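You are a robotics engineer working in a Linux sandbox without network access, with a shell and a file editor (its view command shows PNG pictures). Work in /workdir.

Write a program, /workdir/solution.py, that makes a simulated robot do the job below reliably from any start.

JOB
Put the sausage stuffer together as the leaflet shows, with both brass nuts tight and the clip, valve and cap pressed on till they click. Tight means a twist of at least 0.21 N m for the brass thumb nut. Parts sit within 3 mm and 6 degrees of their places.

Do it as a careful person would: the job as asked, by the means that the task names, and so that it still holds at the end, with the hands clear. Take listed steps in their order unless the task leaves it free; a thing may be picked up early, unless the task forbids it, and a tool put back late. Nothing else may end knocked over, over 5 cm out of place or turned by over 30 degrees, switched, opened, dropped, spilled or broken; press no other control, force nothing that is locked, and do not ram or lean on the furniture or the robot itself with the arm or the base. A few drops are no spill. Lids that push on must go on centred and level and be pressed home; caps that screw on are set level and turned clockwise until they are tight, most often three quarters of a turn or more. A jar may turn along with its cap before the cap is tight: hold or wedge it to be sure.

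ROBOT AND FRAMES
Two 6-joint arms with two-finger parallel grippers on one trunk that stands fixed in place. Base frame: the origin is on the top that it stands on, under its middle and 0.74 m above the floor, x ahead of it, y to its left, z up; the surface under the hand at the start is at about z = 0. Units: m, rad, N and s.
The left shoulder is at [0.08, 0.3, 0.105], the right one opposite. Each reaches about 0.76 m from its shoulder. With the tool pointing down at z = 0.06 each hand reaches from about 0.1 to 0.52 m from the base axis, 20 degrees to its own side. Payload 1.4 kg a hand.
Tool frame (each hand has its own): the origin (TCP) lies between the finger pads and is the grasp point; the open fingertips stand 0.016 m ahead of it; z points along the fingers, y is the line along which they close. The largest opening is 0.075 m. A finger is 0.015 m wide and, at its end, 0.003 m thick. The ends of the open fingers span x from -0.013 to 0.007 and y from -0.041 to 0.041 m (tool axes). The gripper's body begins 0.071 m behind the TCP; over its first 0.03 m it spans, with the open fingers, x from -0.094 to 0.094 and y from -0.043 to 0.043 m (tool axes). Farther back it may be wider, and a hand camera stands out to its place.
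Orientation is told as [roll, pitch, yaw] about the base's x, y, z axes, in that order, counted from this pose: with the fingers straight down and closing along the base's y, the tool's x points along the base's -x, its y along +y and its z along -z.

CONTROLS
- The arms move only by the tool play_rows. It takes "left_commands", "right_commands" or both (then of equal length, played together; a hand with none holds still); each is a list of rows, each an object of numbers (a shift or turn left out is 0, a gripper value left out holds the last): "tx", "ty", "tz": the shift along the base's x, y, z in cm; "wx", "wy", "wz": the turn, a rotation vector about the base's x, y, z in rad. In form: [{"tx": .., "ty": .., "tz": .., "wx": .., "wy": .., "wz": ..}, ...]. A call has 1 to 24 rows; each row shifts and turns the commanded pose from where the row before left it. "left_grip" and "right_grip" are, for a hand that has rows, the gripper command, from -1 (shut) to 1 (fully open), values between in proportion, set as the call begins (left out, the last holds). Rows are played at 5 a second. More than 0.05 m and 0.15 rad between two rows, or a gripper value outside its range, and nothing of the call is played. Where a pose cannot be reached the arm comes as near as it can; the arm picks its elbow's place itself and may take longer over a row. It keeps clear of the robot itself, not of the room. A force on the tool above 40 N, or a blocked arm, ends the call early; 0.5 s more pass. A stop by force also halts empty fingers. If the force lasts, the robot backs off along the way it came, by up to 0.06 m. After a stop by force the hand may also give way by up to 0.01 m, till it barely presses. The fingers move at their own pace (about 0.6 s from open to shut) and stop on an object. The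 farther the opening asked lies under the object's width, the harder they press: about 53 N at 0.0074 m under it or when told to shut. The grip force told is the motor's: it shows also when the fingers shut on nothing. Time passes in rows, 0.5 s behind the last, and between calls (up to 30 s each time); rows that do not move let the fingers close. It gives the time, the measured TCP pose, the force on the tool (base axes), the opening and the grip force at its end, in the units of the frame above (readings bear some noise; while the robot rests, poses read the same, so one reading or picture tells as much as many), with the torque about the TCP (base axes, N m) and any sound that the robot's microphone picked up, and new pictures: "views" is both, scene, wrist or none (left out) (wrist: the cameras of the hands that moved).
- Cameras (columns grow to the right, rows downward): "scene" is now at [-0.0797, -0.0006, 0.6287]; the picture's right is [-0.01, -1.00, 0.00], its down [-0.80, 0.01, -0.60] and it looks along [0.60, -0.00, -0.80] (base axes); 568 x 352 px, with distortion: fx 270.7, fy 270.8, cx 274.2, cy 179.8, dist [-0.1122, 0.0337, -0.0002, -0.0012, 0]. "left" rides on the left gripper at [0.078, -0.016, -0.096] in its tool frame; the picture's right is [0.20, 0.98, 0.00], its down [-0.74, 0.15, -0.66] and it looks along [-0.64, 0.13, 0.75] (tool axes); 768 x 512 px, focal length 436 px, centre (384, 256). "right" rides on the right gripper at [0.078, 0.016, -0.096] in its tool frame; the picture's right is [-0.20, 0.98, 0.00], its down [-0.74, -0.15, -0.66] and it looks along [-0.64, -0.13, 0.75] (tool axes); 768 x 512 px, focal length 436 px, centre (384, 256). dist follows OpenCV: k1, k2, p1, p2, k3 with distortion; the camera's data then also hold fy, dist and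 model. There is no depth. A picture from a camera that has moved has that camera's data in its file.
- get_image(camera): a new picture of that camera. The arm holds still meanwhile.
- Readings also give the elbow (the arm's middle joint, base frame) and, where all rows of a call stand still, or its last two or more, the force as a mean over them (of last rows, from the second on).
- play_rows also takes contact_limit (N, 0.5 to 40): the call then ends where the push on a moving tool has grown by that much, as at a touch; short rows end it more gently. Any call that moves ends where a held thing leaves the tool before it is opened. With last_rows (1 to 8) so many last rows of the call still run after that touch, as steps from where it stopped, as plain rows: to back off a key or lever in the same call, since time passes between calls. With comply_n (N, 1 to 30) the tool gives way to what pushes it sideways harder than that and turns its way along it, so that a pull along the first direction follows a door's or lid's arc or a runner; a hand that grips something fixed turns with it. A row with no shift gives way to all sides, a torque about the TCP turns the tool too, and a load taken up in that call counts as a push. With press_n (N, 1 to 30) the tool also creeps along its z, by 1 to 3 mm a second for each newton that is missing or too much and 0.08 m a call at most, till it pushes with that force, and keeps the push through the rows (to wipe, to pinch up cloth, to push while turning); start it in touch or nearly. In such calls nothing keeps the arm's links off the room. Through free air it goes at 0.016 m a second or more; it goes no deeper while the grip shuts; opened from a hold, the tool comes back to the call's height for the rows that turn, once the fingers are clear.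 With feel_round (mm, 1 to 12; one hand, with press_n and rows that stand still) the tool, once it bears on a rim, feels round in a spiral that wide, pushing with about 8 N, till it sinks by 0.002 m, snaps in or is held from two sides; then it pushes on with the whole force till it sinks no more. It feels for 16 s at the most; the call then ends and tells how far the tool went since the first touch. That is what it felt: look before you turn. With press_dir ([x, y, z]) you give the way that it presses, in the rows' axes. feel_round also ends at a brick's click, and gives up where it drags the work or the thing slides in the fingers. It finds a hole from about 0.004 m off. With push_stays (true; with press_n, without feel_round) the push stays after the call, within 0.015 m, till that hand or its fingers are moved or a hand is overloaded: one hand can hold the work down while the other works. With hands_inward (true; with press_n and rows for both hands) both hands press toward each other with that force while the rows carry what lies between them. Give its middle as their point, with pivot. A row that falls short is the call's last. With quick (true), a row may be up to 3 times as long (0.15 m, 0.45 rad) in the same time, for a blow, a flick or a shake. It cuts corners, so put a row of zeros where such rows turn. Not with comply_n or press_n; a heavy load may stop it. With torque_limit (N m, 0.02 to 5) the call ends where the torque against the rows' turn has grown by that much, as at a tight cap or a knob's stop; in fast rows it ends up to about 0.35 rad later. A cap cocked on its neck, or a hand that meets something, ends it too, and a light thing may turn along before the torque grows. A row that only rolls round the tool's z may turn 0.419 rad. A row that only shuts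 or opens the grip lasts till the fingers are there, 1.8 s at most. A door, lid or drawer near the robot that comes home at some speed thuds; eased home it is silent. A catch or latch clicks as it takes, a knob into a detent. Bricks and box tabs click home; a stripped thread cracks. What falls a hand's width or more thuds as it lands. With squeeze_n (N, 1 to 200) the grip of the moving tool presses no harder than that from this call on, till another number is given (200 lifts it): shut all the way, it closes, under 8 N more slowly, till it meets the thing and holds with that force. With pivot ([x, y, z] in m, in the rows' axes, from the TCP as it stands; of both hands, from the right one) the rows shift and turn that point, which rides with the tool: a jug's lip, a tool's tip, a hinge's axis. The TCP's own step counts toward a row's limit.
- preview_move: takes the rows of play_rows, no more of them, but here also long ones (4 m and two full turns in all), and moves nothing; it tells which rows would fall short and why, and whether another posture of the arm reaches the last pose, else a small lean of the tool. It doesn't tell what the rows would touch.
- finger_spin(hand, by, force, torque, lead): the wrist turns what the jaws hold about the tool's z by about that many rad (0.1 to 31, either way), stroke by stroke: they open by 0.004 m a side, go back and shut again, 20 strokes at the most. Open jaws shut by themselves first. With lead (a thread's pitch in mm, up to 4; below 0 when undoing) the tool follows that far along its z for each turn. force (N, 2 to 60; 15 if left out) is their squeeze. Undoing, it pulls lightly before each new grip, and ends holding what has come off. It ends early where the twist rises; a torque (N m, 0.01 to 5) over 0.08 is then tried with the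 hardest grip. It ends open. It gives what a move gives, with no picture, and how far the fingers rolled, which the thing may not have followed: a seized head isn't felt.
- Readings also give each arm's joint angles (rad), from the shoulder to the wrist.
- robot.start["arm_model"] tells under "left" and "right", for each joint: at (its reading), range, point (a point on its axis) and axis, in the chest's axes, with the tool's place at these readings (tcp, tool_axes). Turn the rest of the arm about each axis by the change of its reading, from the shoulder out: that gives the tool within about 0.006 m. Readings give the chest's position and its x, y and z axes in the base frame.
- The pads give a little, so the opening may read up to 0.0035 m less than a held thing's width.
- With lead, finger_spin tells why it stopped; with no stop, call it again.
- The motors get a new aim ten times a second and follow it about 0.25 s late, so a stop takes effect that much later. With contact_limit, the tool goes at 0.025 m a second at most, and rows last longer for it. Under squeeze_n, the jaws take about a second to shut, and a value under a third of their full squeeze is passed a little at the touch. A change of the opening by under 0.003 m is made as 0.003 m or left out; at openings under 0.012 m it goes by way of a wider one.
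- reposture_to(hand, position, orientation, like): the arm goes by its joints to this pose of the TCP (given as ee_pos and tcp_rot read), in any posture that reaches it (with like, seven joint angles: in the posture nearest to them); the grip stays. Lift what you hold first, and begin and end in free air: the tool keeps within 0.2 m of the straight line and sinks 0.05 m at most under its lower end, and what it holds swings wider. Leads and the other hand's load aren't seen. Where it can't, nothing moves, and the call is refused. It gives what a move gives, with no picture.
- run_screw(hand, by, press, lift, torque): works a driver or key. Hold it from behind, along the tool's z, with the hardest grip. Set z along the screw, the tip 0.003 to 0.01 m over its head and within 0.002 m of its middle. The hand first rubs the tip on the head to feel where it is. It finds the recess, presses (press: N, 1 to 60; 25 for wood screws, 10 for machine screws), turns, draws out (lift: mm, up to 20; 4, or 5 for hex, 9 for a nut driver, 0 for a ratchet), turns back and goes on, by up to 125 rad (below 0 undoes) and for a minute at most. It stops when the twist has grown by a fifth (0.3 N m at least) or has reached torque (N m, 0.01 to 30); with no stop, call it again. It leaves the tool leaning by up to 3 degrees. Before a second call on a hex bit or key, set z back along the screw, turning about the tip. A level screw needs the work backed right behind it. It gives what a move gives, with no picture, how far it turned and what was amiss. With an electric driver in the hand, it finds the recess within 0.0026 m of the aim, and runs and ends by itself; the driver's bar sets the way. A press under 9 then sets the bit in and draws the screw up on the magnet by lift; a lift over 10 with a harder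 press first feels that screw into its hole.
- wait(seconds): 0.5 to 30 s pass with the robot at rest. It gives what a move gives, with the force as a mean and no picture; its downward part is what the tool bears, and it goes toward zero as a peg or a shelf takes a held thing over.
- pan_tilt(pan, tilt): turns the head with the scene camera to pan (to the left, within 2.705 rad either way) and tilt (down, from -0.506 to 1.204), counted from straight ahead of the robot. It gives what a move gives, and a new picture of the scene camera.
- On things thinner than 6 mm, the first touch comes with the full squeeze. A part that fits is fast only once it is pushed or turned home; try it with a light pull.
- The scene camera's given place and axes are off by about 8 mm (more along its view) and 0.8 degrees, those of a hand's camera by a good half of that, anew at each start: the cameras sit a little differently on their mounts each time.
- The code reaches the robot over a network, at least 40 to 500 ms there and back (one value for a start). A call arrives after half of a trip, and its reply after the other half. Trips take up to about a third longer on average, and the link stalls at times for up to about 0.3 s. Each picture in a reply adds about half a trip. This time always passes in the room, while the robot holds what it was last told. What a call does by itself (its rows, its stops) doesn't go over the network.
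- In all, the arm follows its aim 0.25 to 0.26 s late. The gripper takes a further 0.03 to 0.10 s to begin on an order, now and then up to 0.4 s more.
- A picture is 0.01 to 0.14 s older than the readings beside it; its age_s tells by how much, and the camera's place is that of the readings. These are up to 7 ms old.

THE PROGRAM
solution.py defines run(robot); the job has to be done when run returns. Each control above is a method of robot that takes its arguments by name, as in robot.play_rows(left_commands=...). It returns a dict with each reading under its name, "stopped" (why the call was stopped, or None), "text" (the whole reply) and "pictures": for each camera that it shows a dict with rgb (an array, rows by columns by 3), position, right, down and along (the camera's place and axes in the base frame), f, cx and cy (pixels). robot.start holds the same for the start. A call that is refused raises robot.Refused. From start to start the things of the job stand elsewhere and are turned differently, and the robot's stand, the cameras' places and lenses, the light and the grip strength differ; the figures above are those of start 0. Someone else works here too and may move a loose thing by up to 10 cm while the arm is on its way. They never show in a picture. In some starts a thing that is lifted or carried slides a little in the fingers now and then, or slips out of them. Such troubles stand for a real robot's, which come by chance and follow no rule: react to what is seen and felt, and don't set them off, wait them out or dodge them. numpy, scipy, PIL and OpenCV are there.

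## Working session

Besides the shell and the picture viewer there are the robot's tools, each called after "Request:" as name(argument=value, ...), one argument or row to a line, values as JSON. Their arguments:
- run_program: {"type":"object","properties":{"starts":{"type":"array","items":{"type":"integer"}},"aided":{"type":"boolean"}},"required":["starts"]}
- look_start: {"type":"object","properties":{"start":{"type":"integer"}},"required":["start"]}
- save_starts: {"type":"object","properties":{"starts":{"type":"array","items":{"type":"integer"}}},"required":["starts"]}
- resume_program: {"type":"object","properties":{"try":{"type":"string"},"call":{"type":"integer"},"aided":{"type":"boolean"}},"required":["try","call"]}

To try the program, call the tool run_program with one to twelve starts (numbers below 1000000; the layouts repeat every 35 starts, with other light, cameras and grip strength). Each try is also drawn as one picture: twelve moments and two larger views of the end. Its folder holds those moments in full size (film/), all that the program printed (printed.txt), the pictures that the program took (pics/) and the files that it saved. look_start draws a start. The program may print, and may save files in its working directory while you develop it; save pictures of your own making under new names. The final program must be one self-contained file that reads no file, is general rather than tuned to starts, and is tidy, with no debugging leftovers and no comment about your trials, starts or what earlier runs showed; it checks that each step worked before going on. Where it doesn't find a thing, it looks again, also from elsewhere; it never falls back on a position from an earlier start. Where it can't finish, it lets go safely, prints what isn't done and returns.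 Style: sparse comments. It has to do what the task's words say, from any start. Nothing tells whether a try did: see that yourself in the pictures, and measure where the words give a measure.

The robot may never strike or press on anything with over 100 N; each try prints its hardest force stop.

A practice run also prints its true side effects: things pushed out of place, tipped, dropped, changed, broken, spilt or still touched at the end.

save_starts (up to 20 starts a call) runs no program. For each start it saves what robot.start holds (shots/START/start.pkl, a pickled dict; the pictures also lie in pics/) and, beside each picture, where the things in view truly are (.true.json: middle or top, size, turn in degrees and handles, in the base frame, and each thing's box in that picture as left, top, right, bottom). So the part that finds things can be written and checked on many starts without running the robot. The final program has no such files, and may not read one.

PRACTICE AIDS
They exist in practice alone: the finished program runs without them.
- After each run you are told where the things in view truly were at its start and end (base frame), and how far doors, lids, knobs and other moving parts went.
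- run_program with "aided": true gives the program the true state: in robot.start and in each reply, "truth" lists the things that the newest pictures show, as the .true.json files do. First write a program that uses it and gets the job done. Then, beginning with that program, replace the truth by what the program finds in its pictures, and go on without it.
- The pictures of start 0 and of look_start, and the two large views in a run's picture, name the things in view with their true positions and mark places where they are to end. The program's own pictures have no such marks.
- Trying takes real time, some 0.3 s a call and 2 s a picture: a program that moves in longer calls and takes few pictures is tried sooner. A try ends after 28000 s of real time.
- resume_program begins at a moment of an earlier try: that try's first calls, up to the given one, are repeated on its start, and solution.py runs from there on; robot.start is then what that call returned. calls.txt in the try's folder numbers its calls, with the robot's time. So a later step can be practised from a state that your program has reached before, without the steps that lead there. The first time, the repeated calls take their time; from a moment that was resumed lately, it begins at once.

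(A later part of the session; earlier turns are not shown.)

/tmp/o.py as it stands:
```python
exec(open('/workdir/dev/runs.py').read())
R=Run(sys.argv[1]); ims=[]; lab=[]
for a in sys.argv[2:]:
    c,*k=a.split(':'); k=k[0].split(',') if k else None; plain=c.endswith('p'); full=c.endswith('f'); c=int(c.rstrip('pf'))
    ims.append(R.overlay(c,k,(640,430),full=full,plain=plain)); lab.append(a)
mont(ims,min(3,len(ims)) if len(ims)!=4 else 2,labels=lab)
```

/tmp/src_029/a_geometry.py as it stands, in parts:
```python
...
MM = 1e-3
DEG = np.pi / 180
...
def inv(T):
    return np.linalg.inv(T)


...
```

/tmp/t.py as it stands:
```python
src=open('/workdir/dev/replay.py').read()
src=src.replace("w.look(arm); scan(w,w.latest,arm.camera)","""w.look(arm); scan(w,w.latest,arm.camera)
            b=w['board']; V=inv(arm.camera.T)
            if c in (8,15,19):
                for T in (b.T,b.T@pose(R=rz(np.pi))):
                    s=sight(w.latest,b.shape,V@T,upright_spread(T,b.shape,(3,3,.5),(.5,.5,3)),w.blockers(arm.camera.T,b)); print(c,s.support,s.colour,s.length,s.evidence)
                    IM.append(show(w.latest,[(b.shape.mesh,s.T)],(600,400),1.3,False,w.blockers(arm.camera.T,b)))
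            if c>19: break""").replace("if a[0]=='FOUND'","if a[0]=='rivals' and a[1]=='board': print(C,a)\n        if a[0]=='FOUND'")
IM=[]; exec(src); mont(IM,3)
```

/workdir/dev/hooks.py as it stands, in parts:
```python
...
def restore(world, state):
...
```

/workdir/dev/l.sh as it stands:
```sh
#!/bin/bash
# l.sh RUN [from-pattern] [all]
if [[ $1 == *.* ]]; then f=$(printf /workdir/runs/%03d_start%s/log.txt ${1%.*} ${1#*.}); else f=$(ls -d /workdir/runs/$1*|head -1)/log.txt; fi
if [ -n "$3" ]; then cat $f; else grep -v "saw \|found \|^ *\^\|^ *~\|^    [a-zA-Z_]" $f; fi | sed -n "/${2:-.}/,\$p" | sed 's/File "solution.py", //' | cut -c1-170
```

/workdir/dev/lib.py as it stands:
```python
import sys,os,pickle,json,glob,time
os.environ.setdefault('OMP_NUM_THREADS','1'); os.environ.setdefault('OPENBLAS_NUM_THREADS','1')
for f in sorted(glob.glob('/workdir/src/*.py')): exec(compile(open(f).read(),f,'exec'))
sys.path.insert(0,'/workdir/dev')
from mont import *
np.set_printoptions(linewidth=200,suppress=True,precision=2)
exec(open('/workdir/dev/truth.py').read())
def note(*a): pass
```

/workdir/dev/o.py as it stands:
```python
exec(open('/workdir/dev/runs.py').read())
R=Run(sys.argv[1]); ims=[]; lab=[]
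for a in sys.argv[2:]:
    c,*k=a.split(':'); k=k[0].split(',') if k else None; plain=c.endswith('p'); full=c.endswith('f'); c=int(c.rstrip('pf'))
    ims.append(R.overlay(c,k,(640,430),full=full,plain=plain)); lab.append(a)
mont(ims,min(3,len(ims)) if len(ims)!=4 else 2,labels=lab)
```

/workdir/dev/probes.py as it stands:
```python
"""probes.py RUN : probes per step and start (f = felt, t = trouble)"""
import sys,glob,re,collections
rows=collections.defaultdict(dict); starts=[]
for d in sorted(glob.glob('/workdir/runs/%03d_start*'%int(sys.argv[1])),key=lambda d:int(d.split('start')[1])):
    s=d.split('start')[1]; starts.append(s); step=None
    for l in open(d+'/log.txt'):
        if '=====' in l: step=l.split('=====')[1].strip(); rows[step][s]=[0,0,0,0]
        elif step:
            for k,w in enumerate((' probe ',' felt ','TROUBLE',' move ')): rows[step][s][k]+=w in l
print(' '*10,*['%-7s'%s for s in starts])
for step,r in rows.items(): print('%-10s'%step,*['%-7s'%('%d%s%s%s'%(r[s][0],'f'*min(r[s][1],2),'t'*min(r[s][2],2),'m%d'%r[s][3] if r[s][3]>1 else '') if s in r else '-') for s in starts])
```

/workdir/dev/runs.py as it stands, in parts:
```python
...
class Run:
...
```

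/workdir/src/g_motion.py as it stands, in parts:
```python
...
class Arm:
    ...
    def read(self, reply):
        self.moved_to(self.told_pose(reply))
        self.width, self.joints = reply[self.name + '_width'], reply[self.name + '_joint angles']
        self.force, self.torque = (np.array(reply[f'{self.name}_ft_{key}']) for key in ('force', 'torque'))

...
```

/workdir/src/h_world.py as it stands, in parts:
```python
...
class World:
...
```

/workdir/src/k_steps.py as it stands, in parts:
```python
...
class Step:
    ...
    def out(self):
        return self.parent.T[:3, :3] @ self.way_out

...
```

```bash
cd /workdir
python3 dev/t.py 32 2>&1 | cut -c1-600; python3 dev/probes.py 32; ls runs/032_start27; tail -3 runs/032_start27/log.txt | cut -c1-200; cat runs/032_start27/printed.txt | tail -5
```

```text
7 | #87 LOST barrel || horn 1.2mm 7°, piston 1.7mm 16°, yoke 2.4mm 0°, crank 1.7mm 5°t, valve 5.9mm 0°
12 | barrel:#195 LOST cap; valve:#463 left arm would meet robot; rod:#941 rod cannot be put there as it is held; #943 a pose is out of reach || 
14 | drip pan:#212 pan has slipped out; #212 LOST pan; valve:#705 valve cannot be put there as it is hel; #923 left arm would meet robot; second nut:#1201 right arm was stopped on its way: stop; #1201 LOST nut; #1232 nut did not come up: stopped in row 7 ; #1232 LOST nut; #1260 right arm was stopped on its way: stop; #1260 LOST nut; rod:#1494 rod cannot be put there as it is held || barrel 2.8mm 1°, horn 1.8mm 7°, piston 2.4mm 1°, yoke 2.4mm 0°, valve 2.7mm 0°, nut 13.8mm 0°
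19 | valve:#472 LOST valve; #472 valve is not where it was; #472 LOST valve; #614 valve lies otherwise than planned for; #632 LOST board; #815 valve is not where it was; #815 LOST valve; #1076 valve is nowhere to be seen; #2053 LOST valve; #2079 valve is nowhere to be seen || pan 2.3mm 0°, piston 1.5mm 20°, valve 8.1mm 8°t
20 | horn:#283 horn is not where it was; #283 LOST horn; #311 horn is not where it was; #311 LOST horn; #339 horn is not where it was; #339 LOST horn; #367 horn is not where it was; #367 LOST horn; #395 horn is not where it was; #395 LOST horn; #423 horn is not where it was; #423 LOST horn; #451 horn is not where it was; #451 LOST horn; #479 horn is not where it was || barrel 2.3mm 1°
21 | drip pan:#151 fingers did not get round pan; piston:#436 left arm was stopped on its way: stopp; #436 LOST piston; valve:#540 there is no way to take valve || 
24 | #116 LOST cap; #142 LOST board; horn:#337 left arm would meet robot; valve:#627 valve cannot be put there as it is hel; cap:#1713 cap cannot be put there as it is held || horn 2.6mm 1°t, piston 1.8mm 4°, crank 1.7mm 5°t, valve 2.8mm 0°
25 | valve:#551 there is no way to take valve; #572 fingers did not get round valve; #587 valve lies otherwise than planned for; #622 fingers did not get round valve; #652 there is no way to take valve || 
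26 | #127 LOST cap; drip pan:#140 pan is not where it was; #140 LOST pan; #178 LOST barrel; horn:#446 horn cannot be put there as it is held; #448 left arm would meet robot; #449 there is no free path; #451 left arm would meet robot; piston:#594 fingers did not get round piston; valve:#678 there is no way to take valve || horn 2.5mm 1°t
Traceback (most recent call last):
  File "/workdir/dev/t.py", line 14, in <module>
    for c,name,kw,r in pickle.load(open(d+'/log.pkl','rb')):
                                   ~~~~^^^^^^^^^^^^^^^^^^^
FileNotFoundError: [Errno 2] No such file or directory: '/workdir/runs/032_start27/log.pkl'
           7       12      14      19      20      21      24      25      26      27      31      33     
drip pan   1       1       2tm2    1       1       1tm2    1       1m2     1tm2    1       1       1      
barrel     2       1       1       2       1       3m2     2       3       1       1m2     1tm2    1      
horn       1       1m2     1m2     1       0ttm8   1       1tm3    1       3ttm2   1       1m2     1      
clip       1       1       3m2     2m2     -       1       1       2       1       1       1       1      
piston     0       1       0       1m2     -       1tm2    0       1m2     1tm3    1       0       1      
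valve      2m2     2tm3    7ttm4   6ttm6   -       0tt     4ttm4   0ttm5   0tt     0m2     1tm2    2m2    
yoke       1       1       1       -       -       -       1m2     -       -       -       1       1      
first nut  1       2       1       -       -       -       1m2     -       -       -       2       1      
second nut 1       1       1ttm4   -       -       -       1       -       -       -       1       1      
rod        1       0tt     2tt     -       -       -       3m2     -       -       -       2       1      
cap        2       -       -       -       -       -       2tm3    -       -       -       1       1      
crank      1m2     -       -       -       -       -       1m2     -       -       -       1m2     1m2    
calls.txt
film
film.png
log.txt
pics
printed.txt
solution.py
state_0184_drip_pan.pkl
state_0231_barrel.pkl
state_0304_horn.pkl
state_0353_clip.pkl
state_0408_piston.pkl
state_0461_valve.pkl
#502 952s pick valve [0.1 -0.6 -0.5 | 0.0 0.0 -0.1] opening 21.00
#504 955s       saw valve sup 0.74 col 0.96 len 238 sur 1.3  [-0.2 -0.1 0.5 | 0.0 0.0 0.0]
#504 955s pick valve [-0.3 -0.9 -0.7 | 0.0 0.0 -0.1] opening 21.00
survey 403s 23 views nut:14mm/0deg/r0 valve:14mm/1deg/r0
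```

```bash
cd /workdir; tail -4 runs/032_start27/calls.txt | cut -c1-300; free -m | head -2; cat /sys/fs/cgroup/memory.events 2>/dev/null; cat /sys/fs/cgroup/memory.max /sys/fs/cgroup/memory.peak 2>/dev/null; dev/l.sh 32.7 "= valve" | grep -v "rub\|reply" | cut -c1-130 | head -60
```

```text
503 954.8 s play_rows
504 955.1 s get_image
505 957.3 s play_rows
506 958.7 s play_rows
               total        used        free      shared  buff/cache   available
Mem:            3984         390        3475          13         354        3594
#438 731s ===== valve
#439 731s move valve right True
#449 765s pick valve [0.1 0.3 -0.1 | 0.1 -0.1 -0.1] opening 28.00
#451 768s pick valve [0.1 0.3 -0.1 | 0.2 -0.1 -0.2] opening 28.00
#453 772s at grasp [0.06 0.05 1.03]
#454 773s width 12.30 14
#463 787s put down [-0.94 -0.42 -1.35]
#467 792s move valve right False
#473 815s pick valve [0.2 0.0 0.2 | -0.0 -0.0 0.1] opening 21.00
#475 818s pick valve [0.3 -0.0 0.4 | -0.1 0.0 0.2] opening 21.00
#477 822s at grasp [0.02 0.15 0.19]
#478 823s width 12.30 14
#495 847s look valve [-1.5 -0.5 12.0 | 0.2 0.1 0.0]
#498 850s look valve [-1.1 0.0 8.8 | 0.1 0.1 -0.0]
#501 854s look valve [-0.3 1.7 5.5 | 0.9 0.8 -0.0]
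#501 854s probe False in by -0.71
#516 873s look valve [-0.3 2.0 4.1 | 0.4 0.2 -0.0]
#516 873s coaxed 11 [-0.3 2.0 4.1 | 0.4 0.2 -0.0]
#520 877s look valve [0.0 1.9 4.3 | -0.8 4.9 0.0]
#523 880s       MISSED barrel sup 0.34 col 0.34 len 773 sur 0.3  
#523 880s       MISSED horn sup 0.19 col 0.96 len 244 sur 0.3  
#523 880s look valve [0.3 -0.3 3.7 | -1.1 -0.3 0.0]
#525 883s       MISSED piston sup 0.20 col 0.51 len 42 sur 0.4  
#526 883s       MISSED barrel sup 0.34 col 0.34 len 790 sur 2.1  
#526 883s look valve [-0.6 0.3 -1.5 | 0.5 -1.0 0.0]
#526 883s probe False in by 6.28
#528 886s       MISSED piston sup 0.28 col 0.48 len 43 sur 0.0  
#529 886s       MISSED barrel sup 0.33 col 0.30 len 768 sur 1.6  
#529 886s look valve [-0.7 1.6 0.0 | 1.0 -0.2 0.0]
#529 886s slid False
#530 889s pressed 6.00 [1.3 2.2 5.4] [-0.4 0.6 -3.5 | 0.6 -0.2 0.0]
#531 890s pressed 11.00 [0.  1.  6.9] [0.4 1.1 -5.4 | 0.7 -0.2 0.0]
#532 891s pressed 16.00 [-3.  -0.7  9.3] [0.2 1.1 -7.7 | 0.6 -0.2 0.0]
#533 893s pressed 21.00 [-0.5  0.7 11.7] [1.5 1.5 -10.0 | 0.5 -0.3 0.0]
#534 894s pressed 26.00 [-1.4  0.  12.8] [0.7 1.1 -12.3 | 0.2 -0.2 0.0]
#537 895s       MISSED barrel sup 0.36 col 0.32 len 757 sur 4.2  
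#537 895s look valve [-1.2 3.1 -6.4 | 1.0 1.1 0.0]
#541 901s look valve [-2.0 4.6 -2.1 | -1.4 -0.7 -0.0]
#541 901s ===== piston
#543 904s move piston left False
#555 927s pick piston [1.3 -0.8 3.7 | 1.3 4.6 4.0] opening 32.00
#557 930s pick piston [1.0 -0.7 4.2 | 0.6 4.7 2.8] opening 32.00
#559 934s at grasp [-0.29 -0.32  1.15]
#560 935s width 21.00 22
#568 947s       MISSED frame sup 0.55 col 0.68 len 1342 sur 2.5  
#569 947s look piston [-0.3 0.1 -0.2 | -0.0 -0.2 1.8]
#569 947s slid False
#570 950s pressed 6.00 [-5.6  5.1  4.6] [0.1 0.4 -0.2 | -0.0 -0.0 1.7]
#571 952s pressed 11.00 [-1.3  2.4 14.6] [-0.3 0.3 -2.1 | 0.0 -0.0 1.9]
#573 952s       MISSED frame sup 0.53 col 0.66 len 1353 sur 0.8  
#574 952s look piston [0.6 0.6 -0.2 | -0.0 -0.1 0.2]
#578 958s look piston [0.5 0.5 -0.3 | -0.1 -0.1 -1.0]
#578 958s ===== yoke
#579 958s move yoke left False
#589 975s pick yoke [-0.0 -0.0 -0.0 | 0.1 -0.0 0.1] opening 67.60
#591 978s pick yoke [0.4 0.0 -0.4 | 0.1 -0.0 0.1] opening 67.60
#593 982s at grasp [0.49 0.86 0.24]
#594 983s width 53.70 53.60
#612 1006s look yoke [0.7 -1.1 33.9 | -0.4 -0.1 -0.5]
#615 1008s look yoke [1.0 -0.4 28.4 | -0.4 0.0 -0.3]
```

```bash
cd /workdir; cat > dev/py.py <<'EOF'
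"""py.py RUN lo hi : true / estimated piston yaw (relative to frame) and valve angle"""
exec(open('/workdir/dev/runs.py').read())
R=Run(sys.argv[1]); last=None; fy=None; out=[]
for c,l in R.looks.items():
    tr={t['name']:t for t in R.byc[c][2].get('truth') or []}
    if 'stuffer frame' in tr: fy=tr['stuffer frame']['yaw']
    if int(sys.argv[2])<=c<=int(sys.argv[3]) and 'piston' in tr:
        w=World(R); restore(w,dict(l[4],P=l[3]['P'].astype(float)))
        E=inv(w['frame'].T)@w['piston'].T; s=w['piston'].slot
        v=tr.get('air valve')
        out.append('%d%s %d/%.0f±%.0f%s'%(c,l[1][0],tr['piston']['yaw']-fy,np.arctan2(E[1,0],E[0,0])/DEG,np.sqrt(l[3]['P'][s,s][5,5])/DEG,' z%.0f t%d'%(v['centre'][2]/MM,v['tilt']) if v else ''))
print(' | '.join(out))
EOF
python3 dev/py.py 32.7 480 580; python3 dev/o.py 32.7 519:piston,valve 520:piston,valve 537:piston,valve 541:piston,valve 557:piston,valve 578:piston,valve
```

```text
480r 3/3±1 z34 t90 | 487r 3/3±1 z127 t1 | 494r 3/3±1 z123 t2 | 495l 3/3±1 z123 t2 | 497r 3/3±1 z120 t2 | 498l 3/3±1 z120 t2 | 500r 7/3±3 z116 t3 | 501l 7/3±3 z116 t3 | 515r 8/3±4 z115 t2 | 516l 8/3±4 z115 t2 | 519r 6/3±3 z120 t1 | 520l 6/3±3 z120 t1 | 522r 5/3±3 z122 t5 | 523l 5/3±3 z122 t5 | 525r 4/2±4 z117 t6 | 526l 4/-0±4 z117 t6 | 528r 4/-0±4 z118 t5 | 529l 4/-2±4 z118 t5 | 536r 4/-3±4 z112 t4 | 537l 4/-5±4 z112 t4 | 540r 5/-7±4 z112 t4 | 541l 5/-8±2 z112 t4 | 555l 5/-12±2 z112 t4 | 557l 5/-11±3 z112 t4 | 561l 5/-10±4 z112 t4 | 568l 15/3±3 z112 t4 | 569r 15/3±3 z112 t3 | 573l 16/1±3 z112 t3 | 574r 16/1±2 z112 t3 | 577l 16/-0±3 z112 t3 | 578r 16/-0±3 z112 t3
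```

View /tmp/m.png

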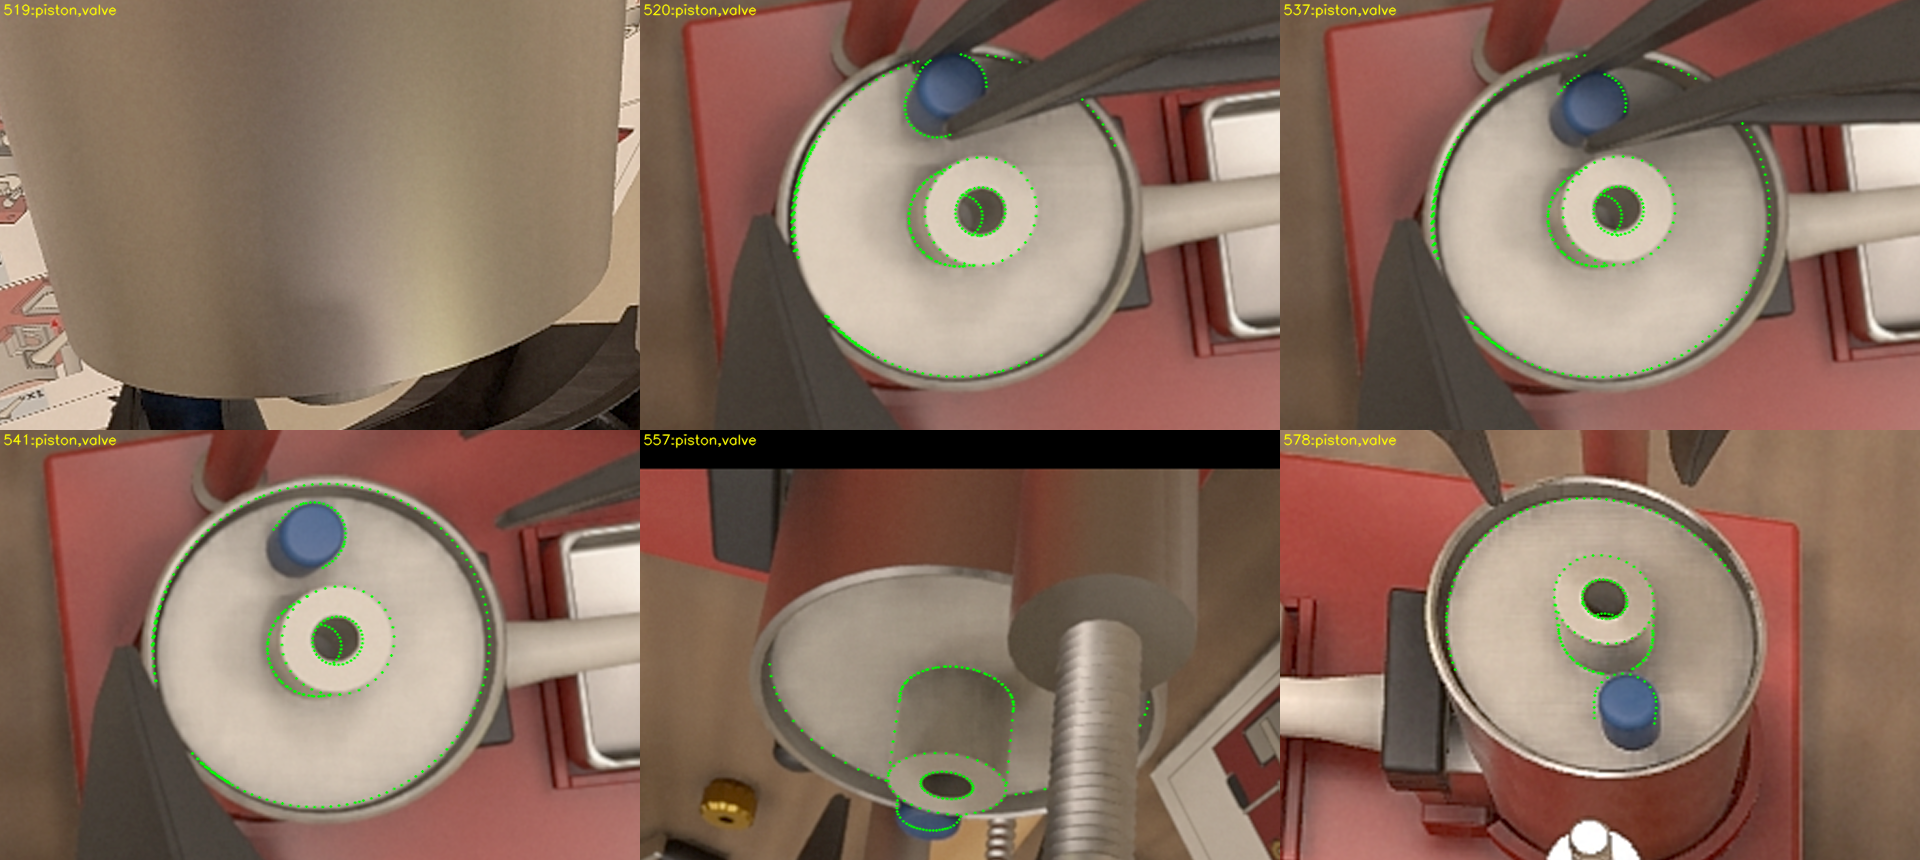

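```bash
cd /workdir; dev/l.sh 32.7 "= valve" all | awk -F'[# ]' '$2>=497 && $2<=526' | grep "valve" | cut -c1-130 | sed 's/ \+/ /g'; python3 dev/slide.py 32.7 | grep -i valve | cut -c1-600; echo; dev/l.sh 32.19 "= valve" | grep -v "rub\|reply\|MISSED\|search\|pressed" | cut -c1-110 | sed 's/ \+/ /g' | awk -F'[# ]' '$2<=830' | paste -sd'|' | cut -c1-5000
```

```text
#498 850s saw valve sup 0.76 col 0.94 len 76 sur 2.7 [-0.5 0.4 -0.1 | -0.0 0.0 0.0]
#498 850s look valve [-1.1 0.0 8.8 | 0.1 0.1 -0.0]
#501 854s saw valve sup 0.81 col 0.93 len 77 sur 0.1 [-0.1 -0.1 0.0 | 0.0 0.1 0.0]
#501 854s look valve [-0.3 1.7 5.5 | 0.9 0.8 -0.0]
#516 873s saw valve sup 0.81 col 0.94 len 76 sur 0.1 [-0.1 0.0 -0.0 | -0.0 0.2 0.0]
#516 873s look valve [-0.3 2.0 4.1 | 0.4 0.2 -0.0]
#520 877s saw valve sup 0.79 col 0.94 len 77 sur 1.1 [-0.2 0.2 -0.0 | -0.1 0.0 0.0]
#520 877s look valve [0.0 1.9 4.3 | -0.8 4.9 0.0]
#522 880s saw valve sup 0.89 col 0.15 len 44 sur 0.7 [-0.1 -0.1 -0.6 | 0.0 -0.1 0.0]
#523 880s saw valve sup 0.85 col 0.96 len 82 sur 0.7 [0.2 -0.1 0.1 | 0.0 0.0 -0.0]
#523 880s look valve [0.3 -0.3 3.7 | -1.1 -0.3 0.0]
#526 883s saw valve sup 0.82 col 0.96 len 51 sur 0.9 [0.0 0.3 -0.0 | -0.1 0.0 0.0]
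#526 883s look valve [-0.6 0.3 -1.5 | 0.5 -1.0 0.0]

#459 777s ===== valve|#460 777s move valve right True|#470 812s pick valve [-0.0 0.3 0.0 | 0.0 0.0 0.1] opening 24.00|#472 815s LOST valve|#472 815s TROUBLE the valve is not where it was|#472 815s LOST valve|#478 821s cand valve sup 0.71 col 0.82 len 142 sur 0.3 shown 1.00 apart 0.96 [142.86 -27.65 6.87]|#478 821s FOUND valve [142.8 -27.65 6.98] sup 0.71 col 0.82 len 142 sur 0.3 0|#482 828s inspect valve right|#483 828s move valve right False|#489 850s pick valve [0.1 0.2 0.0 | 0.0 0.0 -0.2] opening 21.00|#491 853s pick valve [-0.0 -0.0 0.0 | 0.1 0.0 -0.3] opening 21.00|#493 857s at grasp [-0.67 -0.24 -0.05]|#494 858s width 12.30 14|#511 881s look valve [-0.8 -0.8 12.3 | 0.3 -0.2 0.0]|#514 884s look valve [-1.0 0.3 8.0 | 0.3 0.3 0.0]|#517 888s look valve [-0.3 1.3 5.3 | 0.6 1.0 -0.0]|#517 888s probe False in by -0.46|#532 908s look valve [-0.1 1.5 3.8 | 0.4 -0.2 -0.0]|#532 908s coaxed 11 [-0.1 1.5 3.8 | 0.4 -0.2 -0.0]|#536 912s look valve [0.5 1.0 3.0 | 0.9 2.8 -0.0]|#539 915s look valve [-0.2 0.1 6.8 | 0.5 -0.2 -0.0]|#542 918s look valve [-1.4 0.5 -0.6 | 0.8 -0.9 0.0]|#542 918s probe False in by 5.42|#545 921s look valve [-2.7 1.6 3.9 | 2.5 -0.1 0.0]|#545 921s slid False|#556 935s look valve [-3.4 3.5 2.9 | 4.3 3.0 0.0]|#561 942s look valve [-1.6 -0.1 11.9 | -1.0 -0.4 0.0]|#564 945s look valve [0.8 0.0 6.8 | -0.5 -0.3 -0.0]|#567 948s look valve [0.3 1.3 2.9 | 0.6 0.6 0.0]|#567 948s probe False in by 1.91|#580 966s look valve [0.2 2.3 -1.7 | 0.1 -0.3 0.0]|#580 966s coaxed 9 [0.2 2.3 -1.7 | 0.1 -0.3 0.0]|#583 968s look valve [-0.3 0.3 -0.6 | 0.2 0.2 -0.0]|#583 968s slid False|#594 983s look valve [-0.9 1.4 -1.9 | 1.6 2.7 -0.0]|#599 990s look valve [-0.6 1.4 -1.5 | 1.7 2.9 -0.0]|#601 994s move valve left False|#612 1037s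 pick valve [0.2 -0.1 0.5 | -0.6 0.1 0.4] opening 34.00|#614 1039s pick valve [0.2 -0.3 0.7 | -1.1 0.0 0.7] opening 34.00|#614 1039s TROUBLE the valve lies otherwise than planned for|#615 1039s move valve left False|#619 1064s pick valve [-0.2 0.0 0.2 | -0.2 -0.1 0.1] opening 34.00|#621 1066s pick valve [-0.1 -0.1 0.3 | -0.5 -0.2 0.3] opening 34.00|#623 1071s at grasp [1.08 0.19 0.6 ]|#624 1072s width 12.30 14|#632 1081s LOST board|#633 1081s look valve [-2.5 3.0 2.5 | -1.6 -0.4 -0.0]|#633 1081s slid False|#644 1096s look valve [-1.5 3.0 1.3 | -4.1 -3.6 -0.0]|#649 1102s look valve [-0.3 -1.1 0.3 | -1.8 4.6 -0.0]|#652 1106s look valve [0.0 -0.9 0.4 | -3.2 5.5 0.0]|#655 1109s look valve [-0.3 -1.6 0.5 | -0.6 -0.1 -0.0]|#655 1109s probe False in by 4.31|#658 1112s look valve [-0.4 -0.8 0.4 | -0.3 -1.0 0.0]|#658 1112s slid False|#669 1126s look valve [-0.2 -1.4 0.3 | 2.2 -4.8 -0.0]|#673 1133s look valve [-0.2 -1.6 0.3 | 2.5 -4.8 -0.0]|#674 1133s cand board sup 0.46 col 0.70 len 536 sur 1.1 shown 0.87 apart 0.99 [ 419.36 -217.92 15.63]|#674 1133s cand board sup 0.30 col 0.56 len 548 sur 0.2 shown 0.87 apart 0.88 [ 425.26 -297.48 17.44]|#674 1133s FOUND board [ 418.48 -217.62 16.98] sup 0.46 col 0.70 len 536 sur 1.1 1|#682 1147s inspect board right|#687 1156s inspect board right|#688 1156s move valve right False|#694 1190s pick valve [-0.0 -0.1 0.0 | -0.2 -0.1 0.1] opening 21.00|#696 1192s pick valve [-0.0 -0.0 0.0 | -0.2 -0.1 0.1] opening 21.00|#699 1198s at grasp [0.1 0.11 0.56]|#700 1199s width 12.20 14|#709 1209s look valve [-0.0 -1.3 -0.0 | -0.4 0.3 -0.0]|#709 1209s slid False|#719 1222s look valve [-1.2 -0.7 -0.9 | -0.8 1.0 -0.0]|#723 1227s look valve [-0.1 -1.4 0.8 | -0.0 -0.5 0.0]|#726 1231s look valve [0.5 1.4 -0.1 | 0.2 -0.4 0.0]|#730 1234s look valve [-0.4 1.8 -0.4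 | 0.2 -0.4 0.0]|#730 1234s probe True in by 5.22|#733 1237s look valve [-1.1 0.7 -0.6 | -0.1 -0.0 0.0]|#733 1237s slid False|#744 1252s look valve [-0.8 2.4 -1.0 | -1.0 -2.1 0.0]|#748 1259s look valve [-0.0 1.3 -0.4 | -1.1 -1.1 0.0]|#750 1263s move valve right False|#760 1304s pick valve [0.0 -0.3 0.0 | -0.1 -0.0 -0.0] opening 21.00|#762 1306s pick valve [-0.1 -0.3 0.3 | -0.1 0.1 0.0] opening 21.00|#764 1310s at grasp [ 0.79 -0.1 0.37]|#765 1311s width 12.30 14|#774 1320s look valve [-0.6 -0.2 -0.7 | 0.1 -0.1 0.0]|#774 1320s slid False|#785 1334s look valve [-2.5 2.5 -0.3 | 2.1 2.6 -0.0]|#790 1341s look valve [-0.5 0.6 -0.2 | 1.9 3.2 -0.0]|#793 1345s look valve [-0.5 1.6 -0.2 | 0.7 2.3 0.0]|#796 1348s look valve [-0.5 1.1 -0.1 | 1.4 2.8 0.0]|#796 1348s probe False in by 4.89|#799 1351s look valve [-0.5 1.3 -0.2 | 0.5 2.9 0.0]|#799 1351s slid False|#810 1366s look valve [-4.8 -0.4 -22.4 | -1.3 1.7 0.0]|#815 1374s look valve [-4.9 -0.3 -22.3 | -1.3 1.8 0.0]|#815 1374s TROUBLE the valve is not where it was|#815 1374s LOST valve|#825 1390s cand valve sup 0.51 col 0.04 len 59 sur 0.6 shown 0.45 apart 1.00 [405.98 8.13 134.27]|
```

```bash
cd /workdir; grep -n "heard" runs/032_start19/log.txt | cut -c1-150; awk -F'[# ]' '$2>=542 && $2<=720' runs/032_start19/log.txt | grep "pressed\|LOOSE\|reply" | cut -c1-130 | sed 's/ \+/ /g'; python3 dev/py.py 32.19 510 830 | cut -c1-1800; python3 dev/o.py 32.19 544:piston,valve 545:piston,valve 593:piston,valve 594:piston,valve 599:piston,valve 614:piston,valve
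```

```text
382:#374 649s    reply: heard: snap
594:#624 1072s    reply: heard: snap
#544 921s saw piston sup 0.58 col 0.98 len 28 sur 1.0 LOOSE [0.5 1.6 -2.4 | -0.1 -0.2 0.0]
#546 924s pressed 6.00 [-1.5 -3.5 3.3] [-2.3 1.2 1.4 | 2.1 -0.1 0.0]
#547 926s pressed 11.00 [-0.9 -2. 8.1] [-1.6 1.8 0.3 | 2.2 0.1 0.0]
#548 927s pressed 16.00 [-1.1 -0.7 10.7] [-1.4 1.9 -1.1 | 2.2 0.2 0.0]
#549 928s pressed 21.00 [-1.8 -2.5 13.2] [-1.3 2.1 -3.0 | 2.2 0.3 0.0]
#550 930s pressed 26.00 [-1.2 -0.6 15.2] [-1.6 2.0 -3.8 | 2.4 0.6 0.0]
#551 931s pressed 31.00 [-2. -2. 17.9] [-1.7 0.4 -7.6 | 2.1 0.2 0.0]
#552 933s pressed 36.00 [-0.8 -0.9 18.4] [-2.1 0.2 -11.8 | 1.7 -0.3 0.0]
#553 934s pressed 41.00 [ 0.3 0.9 25.1] [-1.7 0.1 -13.7 | 1.8 -0.1 0.0]
#584 971s pressed 6.00 [-1.5 -2.8 4.7] [0.1 -0.1 -3.2 | 0.1 0.2 -0.0]
#585 973s pressed 11.00 [0.7 0. 7.8] [-0.4 -0.4 -4.4 | -0.1 0.2 -0.0]
#586 974s pressed 16.00 [-0.8 -1.5 10.1] [-0.1 -0.2 -5.8 | -0.1 0.4 -0.0]
#587 976s pressed 21.00 [-3.1 -3.6 12.8] [0.2 0.3 -7.4 | -0.0 0.3 -0.0]
#588 977s pressed 26.00 [-2.1 -1.9 17.4] [0.2 1.0 -8.6 | 0.2 0.6 -0.0]
#589 979s pressed 31.00 [-3. -0.8 18.5] [1.5 0.3 -11.8 | 0.1 0.3 -0.0]
#590 980s pressed 36.00 [ 1.5 1.5 19.5] [0.9 -0.1 -15.9 | -0.1 0.1 -0.0]
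#591 982s pressed 41.00 [-0.3 0.8 23.8] [0.1 -0.8 -17.5 | -0.2 -0.1 -0.0]
#595 986s reply: right hand out of reach, approached as far as the arm can: row 1 (row 1: the arm can't take that pose from thi
#624 1072s reply: heard: snap
#632 1081s saw piston sup 0.72 col 0.92 len 793 sur 4.9 LOOSE [-2.6 6.2 1.8 | 3.7 1.2 2.5]
#633 1081s saw piston sup 0.66 col 0.81 len 196 sur 1.7 LOOSE [0.6 -3.1 -2.1 | -0.7 0.4 0.5]
#634 1084s pressed 6.00 [-1.8 1.1 5.3] [-2.0 2.0 -0.0 | -2.3 -0.4 -0.0]
#635 1086s pressed 11.00 [ 0.4 0.4 11.8] [-1.4 1.4 -0.7 | -2.6 -0.6 -0.0]
#636 1087s pressed 16.00 [ 1.6 1.8 17.5] [-1.0 0.8 -2.0 | -2.7 -0.8 -0.0]
#637 1089s pressed 21.00 [-0.4 1.5 21.6] [-1.4 0.3 -3.6 | -3.2 -0.7 -0.0]
#638 1090s pressed 26.00 [ 0.2 3.5 23.6] [-2.0 -0.2 -6.1 | -3.6 -0.6 -0.0]
#639 1092s pressed 31.00 [ 0.9 3.9 26.7] [-2.4 -0.7 -9.8 | -4.1 -0.4 -0.0]
#640 1093s pressed 36.00 [ 0.8 2.8 30.4] [-2.8 -0.8 -11.0 | -4.1 -0.4 -0.0]
#641 1095s pressed 41.00 [ 1.9 2. 36.9] [-2.7 -1.0 -12.5 | -4.3 -0.3 -0.0]
#644 1096s saw piston sup 0.72 col 0.84 len 183 sur 0.5 LOOSE [0.6 -1.3 -1.2 | 0.2 0.5 -0.4]
#648 1102s saw piston sup 0.77 col 0.94 len 886 sur 7.5 LOOSE [1.3 -1.0 8.2 | 1.7 -2.0 2.7]
#649 1102s saw valve sup 0.88 col 0.64 len 41 sur 0.5 LOOSE [-1.5 -1.2 -0.9 | -1.9 1.4 0.0]
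#651 1106s saw piston sup 0.83 col 0.91 len 886 sur 2.0 LOOSE [0.6 -0.0 2.5 | 1.5 -4.1 -0.5]
#657 1112s saw piston sup 0.78 col 0.90 len 821 sur 0.4 LOOSE [-0.8 -0.4 -1.1 | 0.1 1.2 -2.1]
#659 1115s pressed 6.00 [2.7 0.6 3.3] [-0.7 -1.0 -3.0 | -0.3 -0.8 0.0]
#660 1117s pressed 11.00 [2.1 0.2 2.7] [-1.2 -1.4 -6.2 | -0.7 -0.3 0.0]
#661 1118s pressed 16.00 [1.2 0.9 5.7] [-1.7 -1.2 -8.7 | -0.8 -0.1 0.0]
#662 1120s pressed 21.00 [ 2.7 -1.4 11.3] [-1.5 -0.1 -11.0 | -0.8 -0.1 0.0]
#663 1121s pressed 26.00 [ 0.4 1.6 16.4] [-2.0 -0.1 -12.1 | -0.9 0.1 0.0]
#664 1123s pressed 31.00 [-1.1 3.1 19.7] [-2.0 -0.2 -13.2 | -1.0 0.2 0.0]
#665 1124s pressed 36.00 [-2.6 2.9 21. ] [-2.8 -1.4 -17.1 | -1.5 0.4 0.0]
#666 1126s pressed 41.00 [-3.4 3.8 23.3] [-3.7 -2.4 -20.5 | -2.0 0.7 0.0]
#668 1126s saw piston sup 0.75 col 0.82 len 748 sur 9.5 LOOSE [-0.9 -0.4 -7.8 | -2.9 4.4 4.4]
#710 1212s pressed 6.00 [-5.3 -4.1 4.8] [-0.0 -1.5 -1.3 | -0.4 0.3 -0.0]
#711 1214s pressed 11.00 [-3.5 -2.3 11.7] [0.1 -2.0 -2.3 | -0.6 0.2 -0.0]
#712 1215s pressed 16.00 [-0.3 -1. 19.4] [-0.1 -2.3 -3.3 | -0.8 0.2 -0.0]
#713 1216s pressed 21.00 [-3.6 -2.9 22.3] [0.5 -2.7 -5.5 | -1.0 -0.0 -0.0]
#714 1218s pressed 26.00 [-3.8 -1.9 23.2] [1.0 -3.6 -9.6 | -1.5 -0.3 -0.0]
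#715 1219s pressed 31.00 [-3.7 -3.2 26. ] [1.3 -3.9 -11.8 | -1.8 -0.6 -0.0]
#716 1221s pressed 36.00 [-0.5 -2.6 32.9] [1.6 -4.8 -13.1 | -2.1 -0.5 -0.0]
510r -2/-2±1 z124 t2 | 511l -2/-2±1 z123 t2 | 513r -2/-2±1 z119 t2 | 514l -2/-2±1 z119 t2 | 516r 1/-2±3 z116 t2 | 517l 1/-1±3 z116 t2 | 531r 2/-1±4 z115 t2 | 532l 2/-1±4 z115 t2 | 535r 1/-1±3 z119 t1 | 536l 1/-1±3 z119 t1 | 538r 1/-1±3 z124 t3 | 539l 1/-1±3 z124 t3 | 541r 1/-1±4 z116 t3 | 542l 1/-2±4 z116 t3 | 544r 1/-2±4 z117 t2 | 545l 1/-5±6 z117 t2 | 555r 1/-4±5 z116 t1 | 556l 1/-6±5 z116 t1 | 560r 0/-6±4 z124 t5 | 561l 0/-6±4 z124 t5 | 563r 0/-6±3 z120 t4 | 564l 0/-6±3 z120 t4 | 566r 1/-6±4 z116 t3 | 567l 1/-7±4 z116 t3 | 579r -2/-7±4 z111 t3 | 580l -2/-9±4 z111 t3 | 582r -3/-9±4 z113 t3 | 583l -3/-7±4 z113 t3 | 593r -3/-7±4 z111 t1 | 594l -3/-7±4 z111 t1 | 598r -3/-8±4 z111 t0 | 599l -3/-8±4 z111 t0 | 612l -3/-8±3 z111 t0 | 614l -3/-8±3 z111 t0 | 619l -3/-8±3 z111 t0 | 621l -3/-8±3 z111 t0 | 625l -5/-8±3 z111 t1 | 632l -3/-6±4 z113 t5 | 633r -3/-5±3 z113 t5 | 643l -3/-6±5 z111 t5 | 644r -3/-6±3 z111 t5 | 648l -8/-4±5 z119 t2 | 649r -8/-4±2 z119 t2 | 651l -8/-5±2 z123 t2 | 652r -8/-5±2 z123 t2 | 654l -8/-4±4 z123 t8 | 655r -8/-4±3 z123 t8 | 657l -8/-6±4 z121 t9 | 658r -8/-6±3 z121 t9 | 668l -6/-2±4 z112 t6 | 669r -6/-2±2 z112 t6 | 672l -7/-3±4 z112 t5 | 673r -7/-3±3 z112 t5 | 683r -7/-3±2 z112 t5 | 688r -7/-3±2 z112 t5 | 694r -7/-3±2 z112 t5 | 696r -7/-3±2 z112 t5 | 701r -7/-3±2 z112 t5 | 708r -7/-3±4 z111 t1 | 709l -7/-3±4 z111 t1 | 718r -6/-3±5 z111 t1 | 719l -6/-4±5 z111 t1 | 722r -5/-4±5 z120 t1 | 723l -5/-4±5 z120 t1 | 725r -5/-8±6 z126 t1 | 726l -5/-8±5 z126 t1 | 729r -6/-10±5 z123 t1 | 730l -6/-9±5 z123 t1 | 732r -11/-12±5 z118 t1 | 733l -11/-13±5 z118 t1 | 743r -11/-13±6 z111 t1 | 744l -11/-13±6 z111 t1 | 747r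 -11/-13±8 z111 t1 | 748l -11/-13±6 z111 t1 | 760r -11/-13±6 z111 t1 | 762r -11/-13±6 z111 t1 | 766r -11/-13±6 z111 t1 | 773r -13/-13±6 z111 t0 | 774l 
```

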